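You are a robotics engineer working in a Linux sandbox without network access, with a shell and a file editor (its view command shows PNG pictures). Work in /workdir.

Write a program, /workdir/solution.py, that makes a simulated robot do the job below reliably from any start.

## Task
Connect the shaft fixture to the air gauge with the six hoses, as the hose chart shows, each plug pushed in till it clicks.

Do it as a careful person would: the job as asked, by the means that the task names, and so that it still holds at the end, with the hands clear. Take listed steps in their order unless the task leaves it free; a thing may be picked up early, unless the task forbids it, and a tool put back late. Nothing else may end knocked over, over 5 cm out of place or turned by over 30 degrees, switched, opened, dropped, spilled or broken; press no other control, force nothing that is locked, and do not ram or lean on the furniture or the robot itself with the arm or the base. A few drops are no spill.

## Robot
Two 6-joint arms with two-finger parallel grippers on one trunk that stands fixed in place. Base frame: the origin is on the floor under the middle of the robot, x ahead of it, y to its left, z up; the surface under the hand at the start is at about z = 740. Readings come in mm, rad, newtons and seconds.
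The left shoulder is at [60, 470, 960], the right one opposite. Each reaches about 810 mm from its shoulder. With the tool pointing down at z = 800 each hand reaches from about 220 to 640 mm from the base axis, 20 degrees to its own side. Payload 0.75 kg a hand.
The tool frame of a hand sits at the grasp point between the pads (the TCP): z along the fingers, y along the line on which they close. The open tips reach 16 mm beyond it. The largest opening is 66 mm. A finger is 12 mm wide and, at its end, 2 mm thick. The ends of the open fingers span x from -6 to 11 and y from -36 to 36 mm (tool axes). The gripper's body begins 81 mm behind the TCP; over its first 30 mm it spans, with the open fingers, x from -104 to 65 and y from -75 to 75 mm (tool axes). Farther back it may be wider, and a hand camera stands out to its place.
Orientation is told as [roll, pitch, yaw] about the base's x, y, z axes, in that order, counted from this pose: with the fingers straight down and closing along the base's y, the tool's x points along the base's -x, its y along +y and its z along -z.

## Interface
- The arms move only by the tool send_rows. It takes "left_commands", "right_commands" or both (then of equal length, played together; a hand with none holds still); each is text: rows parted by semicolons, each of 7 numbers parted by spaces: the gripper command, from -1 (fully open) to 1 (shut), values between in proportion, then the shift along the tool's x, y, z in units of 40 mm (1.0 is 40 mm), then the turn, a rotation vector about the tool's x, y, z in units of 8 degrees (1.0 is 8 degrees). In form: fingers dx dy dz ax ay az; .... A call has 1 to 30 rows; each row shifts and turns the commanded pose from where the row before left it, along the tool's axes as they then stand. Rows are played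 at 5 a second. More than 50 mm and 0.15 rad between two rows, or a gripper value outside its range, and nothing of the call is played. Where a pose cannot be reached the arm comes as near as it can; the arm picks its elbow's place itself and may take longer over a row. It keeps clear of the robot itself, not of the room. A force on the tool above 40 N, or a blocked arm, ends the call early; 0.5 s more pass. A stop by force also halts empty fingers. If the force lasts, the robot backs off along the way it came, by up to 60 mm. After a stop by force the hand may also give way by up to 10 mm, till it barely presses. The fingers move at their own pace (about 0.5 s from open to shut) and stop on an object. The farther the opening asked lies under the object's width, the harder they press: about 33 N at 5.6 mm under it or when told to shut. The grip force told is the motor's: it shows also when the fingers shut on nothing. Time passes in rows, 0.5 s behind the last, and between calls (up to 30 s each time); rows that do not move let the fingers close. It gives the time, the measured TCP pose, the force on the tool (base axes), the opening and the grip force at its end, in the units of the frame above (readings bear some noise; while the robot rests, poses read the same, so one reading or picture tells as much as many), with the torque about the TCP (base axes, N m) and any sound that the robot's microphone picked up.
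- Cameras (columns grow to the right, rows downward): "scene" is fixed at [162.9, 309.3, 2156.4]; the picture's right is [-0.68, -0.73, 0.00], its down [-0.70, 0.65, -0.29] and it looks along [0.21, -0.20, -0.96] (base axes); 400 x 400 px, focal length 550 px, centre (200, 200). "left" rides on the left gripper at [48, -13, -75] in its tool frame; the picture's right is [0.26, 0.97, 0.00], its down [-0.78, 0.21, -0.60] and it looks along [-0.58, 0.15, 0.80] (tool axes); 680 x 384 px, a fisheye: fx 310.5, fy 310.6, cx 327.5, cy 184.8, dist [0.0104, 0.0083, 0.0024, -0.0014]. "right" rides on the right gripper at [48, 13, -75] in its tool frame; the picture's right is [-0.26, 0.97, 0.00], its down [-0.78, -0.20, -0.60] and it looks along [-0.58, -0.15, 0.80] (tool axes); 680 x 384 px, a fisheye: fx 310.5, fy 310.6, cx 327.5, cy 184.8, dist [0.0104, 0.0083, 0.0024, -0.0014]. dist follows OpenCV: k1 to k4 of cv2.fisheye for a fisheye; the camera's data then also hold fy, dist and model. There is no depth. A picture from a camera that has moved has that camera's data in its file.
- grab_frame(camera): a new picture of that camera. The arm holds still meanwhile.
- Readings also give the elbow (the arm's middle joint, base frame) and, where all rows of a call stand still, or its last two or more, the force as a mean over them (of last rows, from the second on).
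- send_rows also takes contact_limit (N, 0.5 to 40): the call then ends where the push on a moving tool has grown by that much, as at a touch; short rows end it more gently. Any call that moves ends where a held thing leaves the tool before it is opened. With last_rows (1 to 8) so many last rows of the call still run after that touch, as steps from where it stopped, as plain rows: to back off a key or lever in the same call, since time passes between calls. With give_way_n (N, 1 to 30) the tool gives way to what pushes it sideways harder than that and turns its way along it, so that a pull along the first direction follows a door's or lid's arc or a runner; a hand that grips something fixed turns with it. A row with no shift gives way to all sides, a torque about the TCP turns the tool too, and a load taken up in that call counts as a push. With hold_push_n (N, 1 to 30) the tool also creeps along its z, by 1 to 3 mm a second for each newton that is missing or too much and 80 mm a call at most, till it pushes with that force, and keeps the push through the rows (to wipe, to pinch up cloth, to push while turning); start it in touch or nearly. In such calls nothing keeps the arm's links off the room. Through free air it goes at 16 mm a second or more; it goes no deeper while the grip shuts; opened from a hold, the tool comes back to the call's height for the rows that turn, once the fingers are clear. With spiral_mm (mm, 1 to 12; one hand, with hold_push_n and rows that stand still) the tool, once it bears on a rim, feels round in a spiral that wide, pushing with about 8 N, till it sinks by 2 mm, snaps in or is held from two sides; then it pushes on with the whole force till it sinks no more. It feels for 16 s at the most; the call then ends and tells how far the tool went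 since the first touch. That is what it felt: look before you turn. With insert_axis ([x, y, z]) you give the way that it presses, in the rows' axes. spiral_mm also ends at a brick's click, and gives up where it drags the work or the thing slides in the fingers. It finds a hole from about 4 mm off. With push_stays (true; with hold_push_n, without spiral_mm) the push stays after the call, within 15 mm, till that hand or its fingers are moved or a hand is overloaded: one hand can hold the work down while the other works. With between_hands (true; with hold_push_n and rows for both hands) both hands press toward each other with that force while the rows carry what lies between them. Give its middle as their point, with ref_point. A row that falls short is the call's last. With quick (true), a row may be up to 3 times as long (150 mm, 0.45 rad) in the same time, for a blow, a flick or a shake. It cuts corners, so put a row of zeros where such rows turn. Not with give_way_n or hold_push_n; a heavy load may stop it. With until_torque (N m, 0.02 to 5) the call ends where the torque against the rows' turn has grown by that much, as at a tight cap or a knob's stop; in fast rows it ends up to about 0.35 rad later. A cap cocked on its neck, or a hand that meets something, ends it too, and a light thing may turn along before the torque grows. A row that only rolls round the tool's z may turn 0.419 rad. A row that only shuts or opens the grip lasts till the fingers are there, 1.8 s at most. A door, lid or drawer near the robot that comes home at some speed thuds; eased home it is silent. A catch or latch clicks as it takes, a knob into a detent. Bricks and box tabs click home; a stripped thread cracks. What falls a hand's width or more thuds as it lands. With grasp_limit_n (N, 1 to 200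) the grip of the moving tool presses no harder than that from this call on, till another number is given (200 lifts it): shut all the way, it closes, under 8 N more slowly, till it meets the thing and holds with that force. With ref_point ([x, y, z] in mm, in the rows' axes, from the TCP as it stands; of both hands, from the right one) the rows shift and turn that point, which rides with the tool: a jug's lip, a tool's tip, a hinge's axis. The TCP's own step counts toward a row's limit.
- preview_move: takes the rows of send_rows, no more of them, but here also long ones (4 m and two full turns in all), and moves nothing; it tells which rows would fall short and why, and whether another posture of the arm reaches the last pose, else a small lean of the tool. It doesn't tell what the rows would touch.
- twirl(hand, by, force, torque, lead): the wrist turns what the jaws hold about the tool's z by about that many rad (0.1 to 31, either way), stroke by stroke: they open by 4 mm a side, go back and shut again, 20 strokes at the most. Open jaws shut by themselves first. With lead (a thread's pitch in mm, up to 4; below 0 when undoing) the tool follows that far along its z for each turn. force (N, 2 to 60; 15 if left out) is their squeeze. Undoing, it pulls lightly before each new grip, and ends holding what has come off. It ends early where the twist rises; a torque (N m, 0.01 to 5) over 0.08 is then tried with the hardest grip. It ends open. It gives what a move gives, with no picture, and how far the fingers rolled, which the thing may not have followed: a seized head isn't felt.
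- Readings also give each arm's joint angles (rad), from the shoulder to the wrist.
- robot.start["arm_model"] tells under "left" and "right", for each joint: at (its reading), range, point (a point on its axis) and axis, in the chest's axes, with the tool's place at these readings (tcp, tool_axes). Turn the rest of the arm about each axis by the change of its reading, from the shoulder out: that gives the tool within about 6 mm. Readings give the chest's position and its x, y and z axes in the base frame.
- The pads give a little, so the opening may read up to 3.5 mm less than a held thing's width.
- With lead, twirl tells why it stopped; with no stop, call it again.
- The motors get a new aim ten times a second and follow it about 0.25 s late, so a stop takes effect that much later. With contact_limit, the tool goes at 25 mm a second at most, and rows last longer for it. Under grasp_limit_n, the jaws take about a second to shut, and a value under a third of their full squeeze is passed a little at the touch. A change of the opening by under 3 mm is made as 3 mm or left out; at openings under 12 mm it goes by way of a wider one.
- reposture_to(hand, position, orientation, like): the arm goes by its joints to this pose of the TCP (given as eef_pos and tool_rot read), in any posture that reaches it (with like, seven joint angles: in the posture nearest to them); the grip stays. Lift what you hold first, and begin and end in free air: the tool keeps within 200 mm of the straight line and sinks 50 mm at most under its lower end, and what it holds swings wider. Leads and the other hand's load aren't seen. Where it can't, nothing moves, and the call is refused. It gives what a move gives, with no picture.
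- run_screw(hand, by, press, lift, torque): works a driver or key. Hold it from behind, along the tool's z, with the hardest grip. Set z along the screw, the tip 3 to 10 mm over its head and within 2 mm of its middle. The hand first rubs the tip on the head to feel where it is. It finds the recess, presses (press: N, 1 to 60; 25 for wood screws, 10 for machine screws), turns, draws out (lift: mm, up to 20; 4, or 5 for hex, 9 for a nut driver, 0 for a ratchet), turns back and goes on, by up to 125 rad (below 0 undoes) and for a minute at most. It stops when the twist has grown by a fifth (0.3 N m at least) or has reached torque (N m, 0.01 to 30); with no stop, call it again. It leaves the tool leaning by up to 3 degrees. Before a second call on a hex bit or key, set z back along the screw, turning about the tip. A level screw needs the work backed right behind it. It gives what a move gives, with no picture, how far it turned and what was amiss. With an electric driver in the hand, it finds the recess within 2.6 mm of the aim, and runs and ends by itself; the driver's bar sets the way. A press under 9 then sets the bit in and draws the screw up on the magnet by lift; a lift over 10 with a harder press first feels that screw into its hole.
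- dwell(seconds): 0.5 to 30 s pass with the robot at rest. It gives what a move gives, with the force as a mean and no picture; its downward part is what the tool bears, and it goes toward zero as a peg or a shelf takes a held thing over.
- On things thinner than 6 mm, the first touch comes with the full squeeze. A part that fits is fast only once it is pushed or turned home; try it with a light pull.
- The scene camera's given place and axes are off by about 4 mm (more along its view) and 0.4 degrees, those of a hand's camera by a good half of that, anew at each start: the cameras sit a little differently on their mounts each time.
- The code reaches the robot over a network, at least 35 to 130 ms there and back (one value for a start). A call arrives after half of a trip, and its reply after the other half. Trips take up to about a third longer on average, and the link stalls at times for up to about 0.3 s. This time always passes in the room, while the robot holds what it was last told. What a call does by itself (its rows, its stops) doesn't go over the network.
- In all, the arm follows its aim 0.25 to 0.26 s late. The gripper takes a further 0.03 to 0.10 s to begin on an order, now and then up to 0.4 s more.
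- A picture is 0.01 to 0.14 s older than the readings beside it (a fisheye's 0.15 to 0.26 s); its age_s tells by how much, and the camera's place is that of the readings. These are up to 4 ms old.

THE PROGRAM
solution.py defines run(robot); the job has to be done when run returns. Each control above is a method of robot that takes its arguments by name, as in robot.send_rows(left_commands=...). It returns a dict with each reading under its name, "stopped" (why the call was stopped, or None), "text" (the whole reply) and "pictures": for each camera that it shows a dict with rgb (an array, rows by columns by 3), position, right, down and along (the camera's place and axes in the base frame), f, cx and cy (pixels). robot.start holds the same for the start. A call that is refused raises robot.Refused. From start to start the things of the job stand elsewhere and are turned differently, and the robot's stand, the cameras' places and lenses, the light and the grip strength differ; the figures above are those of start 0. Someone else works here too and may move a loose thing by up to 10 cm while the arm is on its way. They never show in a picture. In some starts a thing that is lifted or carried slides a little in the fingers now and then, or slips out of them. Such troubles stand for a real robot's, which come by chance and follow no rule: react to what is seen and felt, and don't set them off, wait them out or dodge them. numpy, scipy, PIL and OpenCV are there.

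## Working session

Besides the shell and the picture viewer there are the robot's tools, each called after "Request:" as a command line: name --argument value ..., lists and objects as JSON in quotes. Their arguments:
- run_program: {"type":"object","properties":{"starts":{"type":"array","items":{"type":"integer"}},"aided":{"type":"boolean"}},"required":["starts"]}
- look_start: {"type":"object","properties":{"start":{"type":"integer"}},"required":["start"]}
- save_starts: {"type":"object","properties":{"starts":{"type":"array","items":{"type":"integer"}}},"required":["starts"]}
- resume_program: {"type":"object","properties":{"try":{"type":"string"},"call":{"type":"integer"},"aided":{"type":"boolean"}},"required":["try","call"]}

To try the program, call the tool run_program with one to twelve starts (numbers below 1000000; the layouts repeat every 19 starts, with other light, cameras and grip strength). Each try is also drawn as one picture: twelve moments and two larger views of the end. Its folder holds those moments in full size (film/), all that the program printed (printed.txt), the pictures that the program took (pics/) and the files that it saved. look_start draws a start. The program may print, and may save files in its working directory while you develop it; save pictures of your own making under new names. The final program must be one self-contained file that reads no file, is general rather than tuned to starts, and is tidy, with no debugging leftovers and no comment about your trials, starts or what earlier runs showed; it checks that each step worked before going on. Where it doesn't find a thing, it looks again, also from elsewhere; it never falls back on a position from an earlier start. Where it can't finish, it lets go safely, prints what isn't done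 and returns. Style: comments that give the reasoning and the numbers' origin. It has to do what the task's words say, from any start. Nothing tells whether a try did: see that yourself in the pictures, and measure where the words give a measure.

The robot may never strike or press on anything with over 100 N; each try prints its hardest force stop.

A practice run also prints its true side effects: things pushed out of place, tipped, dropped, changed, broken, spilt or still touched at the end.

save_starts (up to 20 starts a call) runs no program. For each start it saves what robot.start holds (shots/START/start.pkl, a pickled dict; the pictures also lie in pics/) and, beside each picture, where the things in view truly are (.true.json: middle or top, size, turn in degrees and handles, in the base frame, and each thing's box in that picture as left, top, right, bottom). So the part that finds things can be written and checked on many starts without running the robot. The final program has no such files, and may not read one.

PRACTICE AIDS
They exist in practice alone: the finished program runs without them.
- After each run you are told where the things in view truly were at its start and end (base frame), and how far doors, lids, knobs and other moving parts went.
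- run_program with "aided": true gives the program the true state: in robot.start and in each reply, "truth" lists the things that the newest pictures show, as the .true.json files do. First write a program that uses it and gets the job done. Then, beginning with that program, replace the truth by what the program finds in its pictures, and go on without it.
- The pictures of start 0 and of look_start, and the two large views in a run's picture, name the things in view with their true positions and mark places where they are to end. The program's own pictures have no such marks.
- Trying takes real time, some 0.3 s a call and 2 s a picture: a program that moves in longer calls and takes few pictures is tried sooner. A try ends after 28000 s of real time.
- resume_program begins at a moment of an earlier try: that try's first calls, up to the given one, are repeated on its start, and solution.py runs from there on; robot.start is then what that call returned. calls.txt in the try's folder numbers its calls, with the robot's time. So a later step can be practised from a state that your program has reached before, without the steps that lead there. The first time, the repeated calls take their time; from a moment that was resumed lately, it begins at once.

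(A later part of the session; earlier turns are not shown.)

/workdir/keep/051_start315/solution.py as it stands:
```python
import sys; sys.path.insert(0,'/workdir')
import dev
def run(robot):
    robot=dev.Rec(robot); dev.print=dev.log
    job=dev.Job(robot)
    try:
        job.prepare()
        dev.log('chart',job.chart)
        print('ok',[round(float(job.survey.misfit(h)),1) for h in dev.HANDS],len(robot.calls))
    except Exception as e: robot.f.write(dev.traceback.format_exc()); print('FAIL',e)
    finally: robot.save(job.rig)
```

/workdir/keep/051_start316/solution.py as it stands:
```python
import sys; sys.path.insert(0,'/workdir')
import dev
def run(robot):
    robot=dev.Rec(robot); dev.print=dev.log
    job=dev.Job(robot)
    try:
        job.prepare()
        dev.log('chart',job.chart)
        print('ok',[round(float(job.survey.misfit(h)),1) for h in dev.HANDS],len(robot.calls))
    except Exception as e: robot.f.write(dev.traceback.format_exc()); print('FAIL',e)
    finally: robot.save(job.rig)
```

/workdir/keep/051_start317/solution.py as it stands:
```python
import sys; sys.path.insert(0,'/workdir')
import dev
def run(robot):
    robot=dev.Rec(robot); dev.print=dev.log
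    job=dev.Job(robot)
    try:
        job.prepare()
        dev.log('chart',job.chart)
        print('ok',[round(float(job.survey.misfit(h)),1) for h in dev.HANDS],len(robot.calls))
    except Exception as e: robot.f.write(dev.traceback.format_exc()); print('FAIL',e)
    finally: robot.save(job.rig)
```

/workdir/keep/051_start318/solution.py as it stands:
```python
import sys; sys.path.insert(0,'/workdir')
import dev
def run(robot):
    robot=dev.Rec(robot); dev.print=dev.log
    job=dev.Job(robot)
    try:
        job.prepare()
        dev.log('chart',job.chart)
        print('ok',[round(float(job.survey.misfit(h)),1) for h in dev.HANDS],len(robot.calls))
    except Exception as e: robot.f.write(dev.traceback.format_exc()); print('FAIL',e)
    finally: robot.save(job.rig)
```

Request:
run_program --starts '[400,401,402,403,404,405,406,407,408,409,410,411]'

```text
start 400: the program ran to its end; ended at 1124 s after 621 calls; force stops 0; side effects: none; picture: runs/052_start400/film.png
truly, at the start (base frame, mm): red air hose middle [302.0, 50.0, 743.0]; red hose plug middle [428.0, 87.0, 747.0], turned -167.0 degrees; red hose plug middle [433.0, 31.0, 747.0], turned 180.0 degrees; blue air hose middle [356.0, -197.0, 743.0]; blue hose plug middle [478.0, -152.0, 747.0], turned -165.0 degrees; blue hose plug middle [491.0, -207.0, 747.0], turned 176.0 degrees; yellow air hose middle [343.0, 236.0, 743.0]; yellow hose plug middle [469.0, 276.0, 747.0], turned -174.0 degrees; yellow hose plug middle [475.0, 220.0, 747.0], turned -175.0 degrees; green air hose middle [425.0, -449.0, 743.0]; green hose plug middle [554.0, -417.0, 747.0], turned -170.0 degrees; green hose plug middle [556.0, -473.0, 747.0], turned 175.0 degrees; black air hose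 middle [306.0, -70.0, 743.0]; black hose plug middle [438.0, -55.0, 747.0], turned -177.0 degrees; black hose plug middle [432.0, -110.0, 747.0], turned 168.0 degrees; white air hose middle [295.0, -332.0, 743.0]
truly, at the end (base frame, mm): red air hose middle [420.0, -34.0, 766.0]; red hose plug middle [523.0, 112.0, 785.0], turned 124.0 degrees; red hose plug middle [524.0, -177.0, 785.0], turned 90.0 degrees; blue air hose middle [408.0, -34.0, 765.0]; blue hose plug middle [524.0, 79.0, 785.0], turned 91.0 degrees; blue hose plug middle [524.0, -143.0, 785.0], turned -91.0 degrees; yellow air hose middle [419.0, -100.0, 770.0]; yellow hose plug middle [524.0, 44.0, 785.0], turned 97.0 degrees; yellow hose plug middle [524.0, -245.0, 785.0], turned -91.0 degrees; green air hose middle [423.0, -101.0, 773.0]; green hose plug middle [524.0, -211.0, 785.0], turned 118.0 degrees; green hose plug middle [523.0, 11.0, 785.0], turned -90.0 degrees; black air hose middle [420.0, -169.0, 764.0]; black hose plug middle [524.0, -24.0, 785.0], turned 93.0 degrees; black hose plug middle [524.0, -313.0, 785.0], turned 90.0 degrees; white air hose middle [408.0, -166.0, 761.0]
Done: all twelve plugs have clicked in.

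start 401: the program ran to its end; ended at 1229 s after 710 calls; force stops 0; side effects: none; picture: runs/052_start401/film.png
truly, at the start (base frame, mm): red air hose middle [325.0, 101.0, 745.0]; red hose plug middle [459.0, 111.0, 747.0], turned 111.0 degrees; red hose plug middle [447.0, 53.0, 747.0], turned 54.0 degrees; blue air hose middle [348.0, -110.0, 743.0]; blue hose plug middle [480.0, -115.0, 747.0], turned 175.0 degrees; blue hose plug middle [466.0, -169.0, 747.0], turned 162.0 degrees; yellow air hose middle [358.0, 245.0, 743.0]; yellow hose plug middle [486.0, 279.0, 747.0], turned -176.0 degrees; yellow hose plug middle [489.0, 223.0, 747.0], turned -177.0 degrees; green air hose middle [450.0, -510.0, 743.0]; green hose plug middle [554.0, -428.0, 747.0], turned -145.0 degrees; green hose plug middle [578.0, -478.0, 747.0], turned -160.0 degrees; black air hose middle [357.0, 23.0, 743.0]; black hose plug middle [484.0, -13.0, 747.0], turned 143.0 degrees; black hose plug middle [459.0, -63.0, 747.0], turned 140.0 degrees; white air hose middle [297.0, -227.0, 743.0]
truly, at the end (base frame, mm): red air hose middle [429.0, -55.0, 767.0]; red hose plug middle [524.0, 112.0, 785.0], turned 104.0 degrees; red hose plug middle [524.0, -178.0, 785.0], turned 115.0 degrees; blue air hose middle [409.0, -35.0, 761.0]; blue hose plug middle [524.0, 78.0, 785.0], turned 92.0 degrees; blue hose plug middle [524.0, -143.0, 785.0], turned 91.0 degrees; yellow air hose middle [419.0, -99.0, 766.0]; yellow hose plug middle [524.0, 45.0, 785.0], turned 101.0 degrees; yellow hose plug middle [523.0, -245.0, 785.0], turned 147.0 degrees; green air hose middle [424.0, -99.0, 777.0]; green hose plug middle [523.0, -211.0, 785.0], turned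 -91.0 degrees; green hose plug middle [524.0, 11.0, 785.0], turned -90.0 degrees; black air hose middle [430.0, -149.0, 767.0]; black hose plug middle [524.0, -24.0, 785.0], turned 94.0 degrees; black hose plug middle [523.0, -313.0, 785.0], turned 93.0 degrees; white air hose middle [406.0, -167.0, 766.0]
Setback: the yellow plug is not where it was.
Setback: the yellow plug is not where it was.
Setback: stopped in row 5 (right hand): the held thing left the tool; the commanded pose is now the measured one.
Done: all twelve plugs have clicked in.

start 402: the program ran to its end; ended at 1119 s after 627 calls; force stops 0; side effects: none; picture: runs/052_start402/film.png
truly, at the start (base frame, mm): red air hose middle [309.0, 53.0, 743.0]; red hose plug middle [436.0, 86.0, 747.0], turned -169.0 degrees; red hose plug middle [439.0, 30.0, 747.0], turned 178.0 degrees; blue air hose middle [317.0, -95.0, 746.0]; blue hose plug middle [435.0, -146.0, 747.0], turned -98.0 degrees; blue hose plug middle [411.0, -194.0, 747.0], turned -139.0 degrees; yellow air hose middle [320.0, 311.0, 743.0]; yellow hose plug middle [443.0, 264.0, 747.0], turned 148.0 degrees; yellow hose plug middle [413.0, 217.0, 747.0], turned 146.0 degrees; green air hose middle [352.0, -399.0, 743.0]; green hose plug middle [481.0, -370.0, 747.0], turned -171.0 degrees; green hose plug middle [481.0, -426.0, 747.0], turned 174.0 degrees; black air hose middle [329.0, -53.0, 744.0]; black hose plug middle [453.0, -7.0, 747.0], turned 110.0 degrees; black hose plug middle [461.0, -62.0, 747.0], turned 102.0 degrees; white air hose middle [288.0, -267.0, 743.0]
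truly, at the end (base frame, mm): red air hose middle [425.0, -51.0, 764.0]; red hose plug middle [524.0, 112.0, 785.0], turned 112.0 degrees; red hose plug middle [524.0, -177.0, 784.0], turned 93.0 degrees; blue air hose middle [408.0, -35.0, 761.0]; blue hose plug middle [523.0, 78.0, 785.0], turned -149.0 degrees; blue hose plug middle [524.0, -143.0, 784.0], turned 144.0 degrees; yellow air hose middle [418.0, -102.0, 771.0]; yellow hose plug middle [524.0, 44.0, 785.0], turned 94.0 degrees; yellow hose plug middle [523.0, -245.0, 785.0], turned -71.0 degrees; green air hose middle [425.0, -100.0, 772.0]; green hose plug middle [524.0, -211.0, 785.0], turned -95.0 degrees; green hose plug middle [523.0, 10.0, 785.0], turned -84.0 degrees; black air hose middle [433.0, -144.0, 769.0]; black hose plug middle [523.0, -23.0, 785.0], turned -98.0 degrees; black hose plug middle [524.0, -313.0, 785.0], turned -93.0 degrees; white air hose middle [419.0, -187.0, 762.0]
Setback: the plug sits badly in the fingers.
Done: all twelve plugs have clicked in.

start 403: the program ran to its end; ended at 1048 s after 574 calls; force stops 0; side effects: none; picture: runs/052_start403/film.png
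truly, at the start (base frame, mm): red air hose middle [362.0, 144.0, 745.0]; red hose plug middle [482.0, 94.0, 747.0], turned -111.0 degrees; red hose plug middle [453.0, 46.0, 747.0], turned -152.0 degrees; blue air hose middle [280.0, -197.0, 744.0]; blue hose plug middle [390.0, -125.0, 747.0], turned -120.0 degrees; blue hose plug middle [411.0, -175.0, 747.0], turned 19.0 degrees; yellow air hose middle [310.0, 248.0, 745.0]; yellow hose plug middle [445.0, 235.0, 747.0], turned 89.0 degrees; yellow hose plug middle [422.0, 187.0, 747.0], turned 112.0 degrees; green air hose middle [403.0, -530.0, 743.0]; green hose plug middle [496.0, -436.0, 747.0], turned -138.0 degrees; green hose plug middle [526.0, -483.0, 747.0], turned -153.0 degrees; black air hose middle [335.0, -68.0, 743.0]; black hose plug middle [460.0, -65.0, 747.0], turned -173.0 degrees; black hose plug middle [459.0, -121.0, 747.0], turned 110.0 degrees; white air hose middle [315.0, -238.0, 744.0]
truly, at the end (base frame, mm): red air hose middle [432.0, -58.0, 765.0]; red hose plug middle [523.0, 112.0, 785.0], turned 110.0 degrees; red hose plug middle [524.0, -178.0, 785.0], turned 92.0 degrees; blue air hose middle [421.0, -41.0, 765.0]; blue hose plug middle [523.0, 78.0, 785.0], turned 119.0 degrees; blue hose plug middle [523.0, -143.0, 785.0], turned 164.0 degrees; yellow air hose middle [419.0, -93.0, 770.0]; yellow hose plug middle [524.0, 45.0, 785.0], turned 98.0 degrees; yellow hose plug middle [524.0, -245.0, 785.0], turned 152.0 degrees; green air hose middle [424.0, -100.0, 773.0]; green hose plug middle [523.0, -211.0, 785.0], turned -101.0 degrees; green hose plug middle [523.0, 11.0, 785.0], turned -86.0 degrees; black air hose middle [430.0, -148.0, 765.0]; black hose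 plug middle [523.0, -24.0, 784.0], turned -96.0 degrees; black hose plug middle [524.0, -313.0, 785.0], turned 82.0 degrees; white air hose middle [410.0, -159.0, 764.0]
Done: all twelve plugs have clicked in.

start 404: the program ran to its end; ended at 1846 s after 1052 calls; force stops 1, the hardest at 40 N; side effects: none; picture: runs/052_start404/film.png
truly, at the start (base frame, mm): red air hose middle [405.0, 187.0, 744.0]; red hose plug middle [531.0, 228.0, 747.0], turned 131.0 degrees; red hose plug middle [536.0, 173.0, 747.0], turned 166.0 degrees; blue air hose middle [282.0, -189.0, 745.0]; blue hose plug middle [392.0, -115.0, 747.0], turned 27.0 degrees; blue hose plug middle [407.0, -154.0, 747.0], turned 26.0 degrees; yellow air hose middle [294.0, 136.0, 743.0]; yellow hose plug middle [414.0, 190.0, 747.0], turned -147.0 degrees; yellow hose plug middle [426.0, 136.0, 747.0], turned -166.0 degrees; green air hose middle [304.0, -437.0, 743.0]; green hose plug middle [426.0, -386.0, 747.0], turned -161.0 degrees; green hose plug middle [436.0, -441.0, 747.0], turned -176.0 degrees; black air hose middle [359.0, 31.0, 743.0]; black hose plug middle [487.0, 65.0, 747.0], turned -169.0 degrees; black hose plug middle [489.0, 9.0, 747.0], turned 176.0 degrees; white air hose middle [350.0, -191.0, 744.0]
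truly, at the end (base frame, mm): red air hose middle [446.0, -62.0, 783.0]; red hose plug middle [523.0, 112.0, 785.0], turned 92.0 degrees; red hose plug middle [523.0, -178.0, 785.0], turned 110.0 degrees; blue air hose middle [410.0, -30.0, 756.0]; blue hose plug middle [523.0, 79.0, 784.0], turned 153.0 degrees; blue hose plug middle [524.0, -143.0, 785.0], turned -160.0 degrees; yellow air hose middle [420.0, -103.0, 770.0]; yellow hose plug middle [524.0, 44.0, 785.0], turned 91.0 degrees; yellow hose plug middle [524.0, -245.0, 785.0], turned 88.0 degrees; green air hose middle [423.0, -99.0, 777.0]; green hose plug middle [524.0, -211.0, 785.0], turned -91.0 degrees; green hose plug middle [524.0, 11.0, 785.0], turned -87.0 degrees; black air hose middle [435.0, -153.0, 771.0]; black hose plug middle [524.0, -23.0, 785.0], turned -94.0 degrees; black hose plug middle [523.0, -313.0, 785.0], turned -93.0 degrees; white air hose middle [407.0, -167.0, 762.0]
Setback: the plug sits badly in the fingers.
Setback: the fingers did not close on the blue plug.
Setback: the fingers did not close on the white plug.
Setback: stopped in row 7 (left hand): the force on the tool passed its limit at 40 N (the readings are from after the stop); the commanded pose is now the measured one.
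Setback: stopped in row 6 (left hand): the held thing left the tool; the commanded pose is now the measured one.
Setback: something is in the fingers' way.
Setback: the plug does not enter socket 2.
Setback: the plug sits badly in the fingers.
Done: all twelve plugs have clicked in.

start 405: the program ran to its end; ended at 1297 s after 727 calls; force stops 0; side effects: none; picture: runs/052_start405/film.png
truly, at the start (base frame, mm): red air hose middle [311.0, 128.0, 743.0]; red hose plug middle [445.0, 135.0, 747.0], turned -93.0 degrees; red hose plug middle [431.0, 80.0, 747.0], turned 157.0 degrees; blue air hose middle [361.0, -232.0, 743.0]; blue hose plug middle [464.0, -150.0, 747.0], turned -144.0 degrees; blue hose plug middle [489.0, -201.0, 747.0], turned -158.0 degrees; yellow air hose middle [417.0, 200.0, 743.0]; yellow hose plug middle [514.0, 282.0, 747.0], turned -125.0 degrees; yellow hose plug middle [548.0, 237.0, 747.0], turned -135.0 degrees; green air hose middle [370.0, -480.0, 743.0]; green hose plug middle [482.0, -409.0, 747.0], turned -151.0 degrees; green hose plug middle [501.0, -462.0, 747.0], turned -167.0 degrees; black air hose middle [331.0, 33.0, 743.0]; black hose plug middle [462.0, 25.0, 747.0], turned -179.0 degrees; black hose plug middle [448.0, -29.0, 747.0], turned 169.0 degrees; white air hose middle [306.0, -368.0, 743.0]
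truly, at the end (base frame, mm): red air hose middle [420.0, -35.0, 763.0]; red hose plug middle [523.0, 112.0, 785.0], turned 137.0 degrees; red hose plug middle [524.0, -177.0, 785.0], turned 106.0 degrees; blue air hose middle [411.0, -32.0, 760.0]; blue hose plug middle [524.0, 79.0, 785.0], turned -166.0 degrees; blue hose plug middle [523.0, -143.0, 785.0], turned 173.0 degrees; yellow air hose middle [418.0, -96.0, 770.0]; yellow hose plug middle [524.0, 44.0, 785.0], turned 95.0 degrees; yellow hose plug middle [523.0, -245.0, 785.0], turned 94.0 degrees; green air hose middle [424.0, -100.0, 775.0]; green hose plug middle [523.0, -211.0, 785.0], turned 90.0 degrees; green hose plug middle [524.0, 11.0, 785.0], turned 87.0 degrees; black air hose middle [419.0, -162.0, 767.0]; black hose plug middle [524.0, -24.0, 785.0], turned 93.0 degrees; black hose plug middle [524.0, -313.0, 785.0], turned 91.0 degrees; white air hose middle [407.0, -170.0, 762.0]
Setback: the fingers did not close on the red plug.
Setback: the plug sits badly in the fingers.
Done: all twelve plugs have clicked in.

start 406: the program ran to its end; ended at 1326 s after 747 calls; force stops 0; side effects: none; picture: runs/052_start406/film.png
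truly, at the start (base frame, mm): red air hose middle [280.0, 74.0, 743.0]; red hose plug middle [409.0, 98.0, 747.0], turned -173.0 degrees; red hose plug middle [408.0, 42.0, 747.0], turned 174.0 degrees; blue air hose middle [367.0, -149.0, 743.0]; blue hose plug middle [496.0, -122.0, 747.0], turned -171.0 degrees; blue hose plug middle [495.0, -178.0, 747.0], turned 175.0 degrees; yellow air hose middle [399.0, 249.0, 743.0]; yellow hose plug middle [524.0, 207.0, 747.0], turned 150.0 degrees; yellow hose plug middle [496.0, 158.0, 747.0], turned 149.0 degrees; green air hose middle [281.0, -389.0, 743.0]; green hose plug middle [413.0, -400.0, 747.0], turned 172.0 degrees; green hose plug middle [397.0, -454.0, 747.0], turned 156.0 degrees; black air hose middle [352.0, 6.0, 743.0]; black hose plug middle [486.0, 19.0, 747.0], turned 176.0 degrees; black hose plug middle [473.0, -36.0, 747.0], turned 162.0 degrees; white air hose middle [295.0, -253.0, 743.0]
truly, at the end (base frame, mm): red air hose middle [429.0, -57.0, 770.0]; red hose plug middle [523.0, 112.0, 785.0], turned 122.0 degrees; red hose plug middle [524.0, -177.0, 785.0], turned -92.0 degrees; blue air hose middle [424.0, -68.0, 763.0]; blue hose plug middle [524.0, 78.0, 785.0], turned 93.0 degrees; blue hose plug middle [524.0, -143.0, 785.0], turned -131.0 degrees; yellow air hose middle [419.0, -101.0, 769.0]; yellow hose plug middle [524.0, 45.0, 785.0], turned 92.0 degrees; yellow hose plug middle [523.0, -245.0, 785.0], turned 141.0 degrees; green air hose middle [426.0, -98.0, 774.0]; green hose plug middle [524.0, -211.0, 785.0], turned 94.0 degrees; green hose plug middle [523.0, 11.0, 786.0], turned -88.0 degrees; black air hose middle [431.0, -145.0, 765.0]; black hose plug middle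 [524.0, -23.0, 785.0], turned 94.0 degrees; black hose plug middle [523.0, -312.0, 785.0], turned 76.0 degrees; white air hose middle [413.0, -147.0, 759.0]
Setback: the fingers did not close on the red plug.
Setback: the black plug can't be gripped as planned.
Setback: the fingers did not close on the black plug.
Done: all twelve plugs have clicked in.

start 407: the program ran to its end; ended at 1692 s after 930 calls; force stops 0; side effects: none; picture: runs/052_start407/film.png
truly, at the start (base frame, mm): red air hose middle [325.0, 95.0, 746.0]; red hose plug middle [451.0, 122.0, 747.0], turned 149.0 degrees; red hose plug middle [457.0, 65.0, 747.0], turned 131.0 degrees; blue air hose middle [291.0, -96.0, 743.0]; blue hose plug middle [420.0, -130.0, 747.0], turned 178.0 degrees; blue hose plug middle [393.0, -180.0, 747.0], turned 151.0 degrees; yellow air hose middle [289.0, 115.0, 744.0]; yellow hose plug middle [375.0, 207.0, 747.0], turned 142.0 degrees; yellow hose plug middle [416.0, 167.0, 747.0], turned 31.0 degrees; green air hose middle [314.0, -439.0, 743.0]; green hose plug middle [437.0, -391.0, 747.0], turned -163.0 degrees; green hose plug middle [446.0, -447.0, 747.0], turned -178.0 degrees; black air hose middle [356.0, -14.0, 743.0]; black hose plug middle [485.0, 14.0, 747.0], turned -169.0 degrees; black hose plug middle [487.0, -42.0, 747.0], turned 175.0 degrees; white air hose middle [283.0, -318.0, 743.0]
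truly, at the end (base frame, mm): red air hose middle [449.0, -61.0, 781.0]; red hose plug middle [524.0, 112.0, 785.0], turned 94.0 degrees; red hose plug middle [524.0, -177.0, 784.0], turned -166.0 degrees; blue air hose middle [444.0, -72.0, 778.0]; blue hose plug middle [524.0, 78.0, 785.0], turned -109.0 degrees; blue hose plug middle [523.0, -143.0, 784.0], turned -110.0 degrees; yellow air hose middle [458.0, -102.0, 789.0]; yellow hose plug middle [522.0, 44.0, 785.0], turned -89.0 degrees; yellow hose plug middle [523.0, -245.0, 785.0], turned 91.0 degrees; green air hose middle [443.0, -116.0, 777.0]; green hose plug middle [522.0, -211.0, 784.0], turned -93.0 degrees; green hose plug middle [524.0, 10.0, 785.0], turned -89.0 degrees; black air hose middle [439.0, -151.0, 768.0]; black hose plug middle [524.0, -23.0, 785.0], turned -97.0 degrees; black hose plug middle [522.0, -313.0, 785.0], turned 99.0 degrees; white air hose middle [411.0, -180.0, 766.0]
Setback: the yellow plug is not where it was.
Setback: the yellow plug is not where it was.
Setback: the yellow plug is not where it was.
Setback: the yellow plug is not where it was.
Setback: the yellow plug is not where it was.
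Setback: the yellow plug is not where it was.
Setback: the yellow plug is not where it was.
Setback: the yellow plug is not where it was.
Setback: the fingers did not close on the yellow plug.
Setback: the yellow plug is not where it was.
Setback: the yellow plug is not where it was.
Setback: the yellow plug can't be gripped as planned.
Setback: the yellow plug is not where it was.
Done: all twelve plugs have clicked in.

start 408: the program ran to its end; ended at 2310 s after 1335 calls; force stops 4, the hardest at 46 N; side effects: none; picture: runs/052_start408/film.png
truly, at the start (base frame, mm): red air hose middle [338.0, 39.0, 743.0]; red hose plug middle [461.0, 86.0, 747.0], turned -162.0 degrees; red hose plug middle [469.0, 31.0, 747.0], turned -176.0 degrees; blue air hose middle [362.0, -223.0, 743.0]; blue hose plug middle [476.0, -157.0, 747.0], turned -154.0 degrees; blue hose plug middle [493.0, -211.0, 747.0], turned -165.0 degrees; yellow air hose middle [424.0, 245.0, 743.0]; yellow hose plug middle [556.0, 241.0, 747.0], turned 167.0 degrees; yellow hose plug middle [542.0, 187.0, 747.0], turned 166.0 degrees; green air hose middle [399.0, -326.0, 745.0]; green hose plug middle [518.0, -368.0, 747.0], turned 85.0 degrees; green hose plug middle [486.0, -414.0, 747.0], turned 178.0 degrees; black air hose middle [303.0, -121.0, 743.0]; black hose plug middle [404.0, -35.0, 747.0], turned -143.0 degrees; black hose plug middle [430.0, -85.0, 747.0], turned -158.0 degrees; white air hose middle [277.0, -338.0, 743.0]
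truly, at the end (base frame, mm): red air hose middle [421.0, -29.0, 766.0]; red hose plug middle [524.0, 112.0, 785.0], turned -110.0 degrees; red hose plug middle [524.0, -177.0, 785.0], turned 88.0 degrees; blue air hose middle [460.0, -89.0, 774.0]; blue hose plug middle [523.0, 78.0, 785.0], turned 93.0 degrees; blue hose plug middle [524.0, -143.0, 784.0], turned -93.0 degrees; yellow air hose middle [424.0, -107.0, 763.0]; yellow hose plug middle [523.0, 44.0, 785.0], turned 92.0 degrees; yellow hose plug middle [524.0, -245.0, 785.0], turned -98.0 degrees; green air hose middle [430.0, -134.0, 781.0]; green hose plug middle [524.0, -211.0, 785.0], turned 90.0 degrees; green hose plug middle [523.0, 11.0, 785.0], turned -93.0 degrees; black air hose middle [419.0, -165.0, 764.0]; black hose plug middle [524.0, -23.0, 784.0], turned -100.0 degrees; black hose plug middle [524.0, -313.0, 785.0], turned -11.0 degrees; white air hose middle [417.0, -170.0, 758.0]
Setback: the fingers did not close on the red plug.
Setback: stopped in row 4 (right hand): the held thing left the tool; the commanded pose is now the measured one.
Setback: stopped in row 4 (right hand): the force on the tool passed its limit at 41 N (the readings are from after the stop); the commanded pose is now the measured one.
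Setback: the fingers did not close on the green hose.
Setback: socket 5 is empty.
Setback: socket 6 is empty.
Setback: the white plug is not where it was.
Setback: the plug sits badly in the fingers.
Setback: stopped in row 4 (right hand): the force on the tool passed its limit at 40 N (the readings are from after the stop); the commanded pose is now the measured one.
Setback: the white plug is not where it was.
Setback: the white plug is not where it was.
Setback: stopped in row 4 (right hand): the force on the tool passed its limit at 46 N (the readings are from after the stop); the commanded pose is now the measured one.
Setback: the white plug is not where it was.
Setback: the white plug is not where it was.
Setback: stopped in row 4 (right hand): the force on the tool passed its limit at 43 N (the readings are from after the stop); the commanded pose is now the measured one.
Setback: the fingers did not close on the white plug.
Setback: the white plug is not where it was.
Setback: socket 3 is empty.
Setback: the fingers did not close on the green hose.
Setback: the green plug is not where it was.
Setback: the fingers did not close on the green hose.
Setback: the green plug is not where it was.
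Setback: the green plug is not where it was.
Done: all twelve plugs have clicked in.

start 409: the program ran to its end; ended at 1418 s after 795 calls; force stops 0; side effects: none; picture: runs/052_start409/film.png
truly, at the start (base frame, mm): red air hose middle [299.0, 34.0, 746.0]; red hose plug middle [417.0, 103.0, 747.0], turned 18.0 degrees; red hose plug middle [426.0, 46.0, 747.0], turned 23.0 degrees; blue air hose middle [276.0, -209.0, 746.0]; blue hose plug middle [375.0, -120.0, 747.0], turned 29.0 degrees; blue hose plug middle [405.0, -176.0, 747.0], turned 26.0 degrees; yellow air hose middle [362.0, 208.0, 743.0]; yellow hose plug middle [484.0, 258.0, 747.0], turned -169.0 degrees; yellow hose plug middle [494.0, 203.0, 747.0], turned -170.0 degrees; green air hose middle [387.0, -482.0, 743.0]; green hose plug middle [485.0, -393.0, 747.0], turned -141.0 degrees; green hose plug middle [513.0, -441.0, 747.0], turned -156.0 degrees; black air hose middle [332.0, 44.0, 745.0]; black hose plug middle [451.0, -12.0, 747.0], turned 139.0 degrees; black hose plug middle [418.0, -56.0, 747.0], turned 69.0 degrees; white air hose middle [335.0, -213.0, 744.0]
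truly, at the end (base frame, mm): red air hose middle [467.0, -49.0, 778.0]; red hose plug middle [524.0, 112.0, 785.0], turned 92.0 degrees; red hose plug middle [523.0, -176.0, 785.0], turned 87.0 degrees; blue air hose middle [467.0, -45.0, 776.0]; blue hose plug middle [524.0, 78.0, 785.0], turned 130.0 degrees; blue hose plug middle [523.0, -143.0, 785.0], turned 101.0 degrees; yellow air hose middle [419.0, -100.0, 767.0]; yellow hose plug middle [524.0, 45.0, 785.0], turned 85.0 degrees; yellow hose plug middle [522.0, -245.0, 785.0], turned -99.0 degrees; green air hose middle [425.0, -100.0, 769.0]; green hose plug middle [524.0, -211.0, 785.0], turned -94.0 degrees; green hose plug middle [522.0, 10.0, 786.0], turned -84.0 degrees; black air hose middle [442.0, -153.0, 766.0]; black hose plug middle [523.0, -23.0, 784.0], turned 93.0 degrees; black hose plug middle [524.0, -313.0, 785.0], turned -78.0 degrees; white air hose middle [455.0, -142.0, 769.0]
Setback: stopped in row 5 (left hand): the held thing left the tool; the commanded pose is now the measured one.
Setback: the plug sits badly in the fingers.
Setback: the fingers did not close on the black plug.
Setback: the black plug can't be gripped as planned.
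Setback: the fingers did not close on the black plug.
Setback: the red plug can't be gripped as planned.
Setback at socket 2: stopped in row 7 (right hand): the arm was blocked; the commanded pose is now the measured one.
Done: all twelve plugs have clicked in.

start 410: the program ran to its end; ended at 1145 s after 632 calls; force stops 0; side effects: none; picture: runs/052_start410/film.png
truly, at the start (base frame, mm): red air hose middle [291.0, 28.0, 743.0]; red hose plug middle [389.0, 117.0, 747.0], turned -141.0 degrees; red hose plug middle [417.0, 68.0, 747.0], turned -155.0 degrees; blue air hose middle [295.0, -216.0, 743.0]; blue hose plug middle [393.0, -127.0, 747.0], turned 31.0 degrees; blue hose plug middle [421.0, -176.0, 747.0], turned -151.0 degrees; yellow air hose middle [309.0, 228.0, 743.0]; yellow hose plug middle [441.0, 223.0, 747.0], turned 167.0 degrees; yellow hose plug middle [428.0, 169.0, 747.0], turned 166.0 degrees; green air hose middle [417.0, -529.0, 743.0]; green hose plug middle [515.0, -440.0, 747.0], turned -142.0 degrees; green hose plug middle [543.0, -489.0, 747.0], turned -157.0 degrees; black air hose middle [358.0, -117.0, 743.0]; black hose plug middle [476.0, -57.0, 747.0], turned -158.0 degrees; black hose plug middle [490.0, -112.0, 747.0], turned -170.0 degrees; white air hose middle [332.0, -312.0, 743.0]
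truly, at the end (base frame, mm): red air hose middle [420.0, -32.0, 766.0]; red hose plug middle [524.0, 112.0, 785.0], turned 107.0 degrees; red hose plug middle [524.0, -177.0, 785.0], turned 115.0 degrees; blue air hose middle [408.0, -33.0, 761.0]; blue hose plug middle [523.0, 79.0, 785.0], turned -124.0 degrees; blue hose plug middle [524.0, -143.0, 785.0], turned -134.0 degrees; yellow air hose middle [419.0, -100.0, 768.0]; yellow hose plug middle [524.0, 44.0, 785.0], turned 95.0 degrees; yellow hose plug middle [524.0, -245.0, 785.0], turned 98.0 degrees; green air hose middle [424.0, -101.0, 773.0]; green hose plug middle [524.0, -211.0, 785.0], turned -97.0 degrees; green hose plug middle [524.0, 11.0, 785.0], turned 87.0 degrees; black air hose middle [424.0, -169.0, 761.0]; black hose plug middle [524.0, -24.0, 785.0], turned -93.0 degrees; black hose plug middle [523.0, -313.0, 785.0], turned -112.0 degrees; white air hose middle [408.0, -168.0, 763.0]
Setback: the fingers did not close on the white plug.
Done: all twelve plugs have clicked in.

start 411: the program ran to its end; ended at 1253 s after 693 calls; force stops 0; side effects: none; picture: runs/052_start411/film.png
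truly, at the start (base frame, mm): red air hose middle [339.0, 138.0, 743.0]; red hose plug middle [466.0, 101.0, 747.0], turned 160.0 degrees; red hose plug middle [439.0, 52.0, 747.0], turned 147.0 degrees; blue air hose middle [285.0, -137.0, 747.0]; blue hose plug middle [424.0, -117.0, 747.0], turned 5.0 degrees; blue hose plug middle [401.0, -178.0, 748.0], turned 8.0 degrees; yellow air hose middle [404.0, 254.0, 743.0]; yellow hose plug middle [533.0, 285.0, 747.0], turned -178.0 degrees; yellow hose plug middle [534.0, 229.0, 747.0], turned -179.0 degrees; green air hose middle [447.0, -360.0, 743.0]; green hose plug middle [575.0, -396.0, 747.0], turned 160.0 degrees; green hose plug middle [548.0, -445.0, 747.0], turned 147.0 degrees; black air hose middle [361.0, -127.0, 746.0]; black hose plug middle [478.0, -65.0, 747.0], turned -78.0 degrees; black hose plug middle [493.0, -120.0, 747.0], turned -89.0 degrees; white air hose middle [320.0, -168.0, 748.0]
truly, at the end (base frame, mm): red air hose middle [444.0, -45.0, 762.0]; red hose plug middle [523.0, 113.0, 785.0], turned -110.0 degrees; red hose plug middle [523.0, -177.0, 784.0], turned 93.0 degrees; blue air hose middle [442.0, -44.0, 771.0]; blue hose plug middle [523.0, 79.0, 785.0], turned 92.0 degrees; blue hose plug middle [522.0, -143.0, 785.0], turned 121.0 degrees; yellow air hose middle [420.0, -102.0, 766.0]; yellow hose plug middle [523.0, 44.0, 785.0], turned 98.0 degrees; yellow hose plug middle [523.0, -245.0, 785.0], turned -75.0 degrees; green air hose middle [420.0, -103.0, 774.0]; green hose plug middle [523.0, -211.0, 785.0], turned 89.0 degrees; green hose plug middle [524.0, 11.0, 786.0], turned -83.0 degrees; black air hose middle [444.0, -136.0, 764.0]; black hose plug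 middle [524.0, -24.0, 784.0], turned -98.0 degrees; black hose plug middle [524.0, -313.0, 784.0], turned -93.0 degrees; white air hose middle [454.0, -125.0, 774.0]
Setback: the plug sits badly in the fingers.
Setback: the blue plug can't be gripped as planned.
Setback: the blue plug is not where it was.
Setback: the plug in the hand does not look yellow.
Done: all twelve plugs have clicked in.
```

```bash
cd /workdir && cp solution.py old/solution_052.py && cat shp.py; ls runs/052_start408 runs/052_start408/film; ls runs/052_start408/pics | sort -n | tail -28 | tr '\n' ' '; grep -n "def depth_in" -A32 src/50_handling.py
```

```text
import sys,cv2,numpy as np,glob
run=sys.argv[1]; ims=[]
for n in sys.argv[2:]:
    f=glob.glob(f'runs/{run}/pics/{int(n):03d}_*.png')[0]
    a=cv2.imread(f); a=cv2.resize(a,(632,357)); cv2.putText(a,f.split('/')[-1][:-4],(3,18),0,.6,(0,255,0),2); ims.append(a)
while len(ims)%3: ims.append(np.zeros_like(ims[0]))
cv2.imwrite('v/a.png',np.vstack([np.hstack(ims[i:i+3]) for i in range(0,len(ims),3)]))
runs/052_start408:
calls.txt
film
film.png
pics
printed.txt
solution.py

runs/052_start408/film:
00_0s.png
01_49s.png
02_128s.png
03_203s.png
04_314s.png
05_598s.png
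06_739s.png
07_1013s.png
08_1247s.png
09_1537s.png
10_2098s.png
11_2310s.png
1360_right.json 1360_right.png 1381_right.json 1381_right.png 1384_left.json 1384_left.png 1386_left.json 1386_left.png 1388_left.json 1388_left.png 1390_left.json 1390_left.png 1392_left.json 1392_left.png 1395_right.json 1395_right.png 1397_right.json 1397_right.png 1399_right.json 1399_right.png 1401_right.json 1401_right.png 1403_right.json 1403_right.png 1405_right.json 1405_right.png 1407_right.json 1407_right.png 348:    def depth_in(self, socket):
349-        """Look at a socket, from either side if need be: how deep its plug is in. Gives 0 if it
350-        is empty, and None if hoses hide it."""
351-        takers = self.takers[socket]
352-        self.use(self.active if self.active in takers else takers[0])
353-        arm, (mouth, inward) = self.active, (self.survey.socket(*socket), self.survey.block(socket[0])[1])
354-        arm.opening = WIDE_OPEN
355-        for back, aside in ((95, 13), (75, 35), (75, -5)):
356-            pose = mouth - back * inward + [0, arm.side * aside, 75], tool_axes(0.0)
357-            if not arm.reaches(*pose):
358-                pose = pose[0], tool_axes(np.radians(12))
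359-            self.travel(pose, rest=3)
360-            view = arm.look()
361-            if self.survey.measure(view, *socket, 3) is not None:
362-                return 0.0
363-            depth, strength = plug_depth(view, self.survey, socket)
364-            trace("depth", arm, socket=label(socket), depth=depth, strength=strength)
365-            if strength > 0.6:
366-                return depth
367-        return None
368-
369-    # ---- after a setback
370-
371-    def put_back(self):
372-        """Half the way back, and midway between the stand and the blocks, since the plug's hose
373-        will shove it some way."""
374-        arm, plug = self.active, self.taken
375-        wish = np.array([400, (plug.p[1] + arm.pose()[0][1]) / 2, BENCH_Z])
376-        for p, yaw in self.overview.spots(wish, lambda p: np.clip(plug.yaw, -0.7, 0.7),
377-                                          lambda p, yaw: ((p[0] - wish[0]) / 45) ** 2):
378-            yaw = self.heading_to_put(arm, self.hold, p, yaw)
379-            if yaw is not None:
380-                return self.put_down(p, yaw, plug.colour)
```

View /workdir/runs/052_start408/film.png

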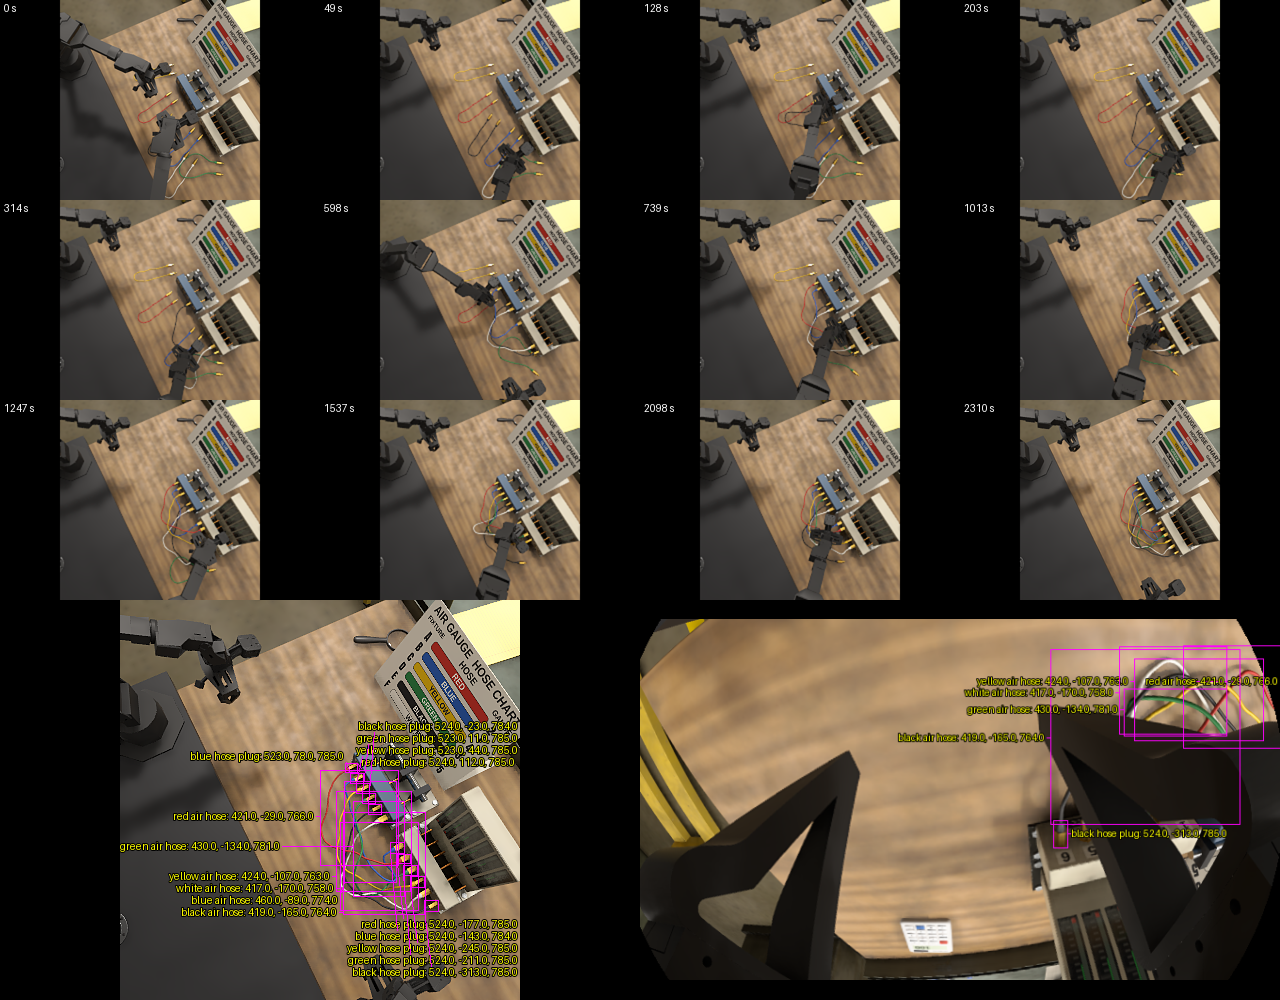

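```bash
cd /workdir && cmp solution.py old/solution_052.py && echo same && ls runs | grep 052 && cat shp.py && for s in 400 401 402 403 404 405 406 407 408 409 410 411; do echo $s $(ls runs/052_start$s/pics 2>/dev/null | grep png | sort -n | tail -3 | tr '\n' ' '); done; ls runs/052_start400 runs/052_start400/film
```

```text
same
052_start400
052_start401
052_start402
052_start403
052_start404
052_start405
052_start406
052_start407
052_start408
052_start409
052_start410
052_start411
import sys,cv2,numpy as np,glob
run=sys.argv[1]; ims=[]
for n in sys.argv[2:]:
    f=glob.glob(f'runs/{run}/pics/{int(n):03d}_*.png')[0]
    a=cv2.imread(f); a=cv2.resize(a,(632,357)); cv2.putText(a,f.split('/')[-1][:-4],(3,18),0,.6,(0,255,0),2); ims.append(a)
while len(ims)%3: ims.append(np.zeros_like(ims[0]))
cv2.imwrite('v/a.png',np.vstack([np.hstack(ims[i:i+3]) for i in range(0,len(ims),3)]))
400 675_right.png 677_right.png 679_right.png
401 765_right.png 767_right.png 769_right.png
402 679_right.png 681_right.png 683_right.png
403 624_right.png 626_right.png 628_right.png
404 1114_right.png 1116_right.png 1118_right.png
405 782_right.png 784_right.png 786_right.png
406 802_right.png 804_right.png 806_right.png
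407 991_right.png 993_right.png 995_right.png
408 1403_right.png 1405_right.png 1407_right.png
409 853_right.png 855_right.png 857_right.png
410 686_right.png 688_right.png 690_right.png
411 747_right.png 749_right.png 751_right.png
runs/052_start400:
calls.txt
film
film.png
pics
printed.txt
solution.py

runs/052_start400/film:
00_0s.png
01_37s.png
02_87s.png
03_126s.png
04_181s.png
05_256s.png
06_399s.png
07_550s.png
08_679s.png
09_798s.png
10_984s.png
11_1124s.png
```

```bash
cd /workdir && for s in 400 408; do echo == $s; cat runs/052_start$s/printed.txt | tail -60; done
```

```text
== 400
Done: all twelve plugs have clicked in.
== 408
Setback: the fingers did not close on the red plug.
Setback: stopped in row 4 (right hand): the held thing left the tool; the commanded pose is now the measured one.
Setback: stopped in row 4 (right hand): the force on the tool passed its limit at 41 N (the readings are from after the stop); the commanded pose is now the measured one.
Setback: the fingers did not close on the green hose.
Setback: socket 5 is empty.
Setback: socket 6 is empty.
Setback: the white plug is not where it was.
Setback: the plug sits badly in the fingers.
Setback: stopped in row 4 (right hand): the force on the tool passed its limit at 40 N (the readings are from after the stop); the commanded pose is now the measured one.
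Setback: the white plug is not where it was.
Setback: the white plug is not where it was.
Setback: stopped in row 4 (right hand): the force on the tool passed its limit at 46 N (the readings are from after the stop); the commanded pose is now the measured one.
Setback: the white plug is not where it was.
Setback: the white plug is not where it was.
Setback: stopped in row 4 (right hand): the force on the tool passed its limit at 43 N (the readings are from after the stop); the commanded pose is now the measured one.
Setback: the fingers did not close on the white plug.
Setback: the white plug is not where it was.
Setback: socket 3 is empty.
Setback: the fingers did not close on the green hose.
Setback: the green plug is not where it was.
Setback: the fingers did not close on the green hose.
Setback: the green plug is not where it was.
Setback: the green plug is not where it was.
Done: all twelve plugs have clicked in.
```

```bash
cd /workdir && cat > shw.py <<'E'
import sys,cv2,numpy as np,glob,os
def pics(s):
    fs=glob.glob(f'runs/052_start{s}/pics/*.png')
    fs.sort(key=lambda f:int(os.path.basename(f).split('_')[0]))
    return fs
s=sys.argv[1]; ims=[]
for f in pics(s)[-15:]:
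    a=cv2.imread(f); a=cv2.rotate(cv2.resize(a,(632,357)),cv2.ROTATE_180); cv2.putText(a,f.split('/')[-1][:-4],(3,18),0,.6,(0,255,0),2); ims.append(a)
cv2.imwrite('v/last.png',np.vstack([np.hstack(ims[i:i+3]) for i in range(0,len(ims),3)]))
E
python shw.py 400; python - <<'E'
import cv2,glob
for f in sorted(glob.glob('/workdir/runs/052_start400/film/*'))[-1:]+['/workdir/runs/052_start400/film.png']: print(f,cv2.imread(f).shape)
E
```

```text
/workdir/runs/052_start400/film/11_1124s.png (400, 640, 3)
/workdir/runs/052_start400/film.png (1000, 1280, 3)
```

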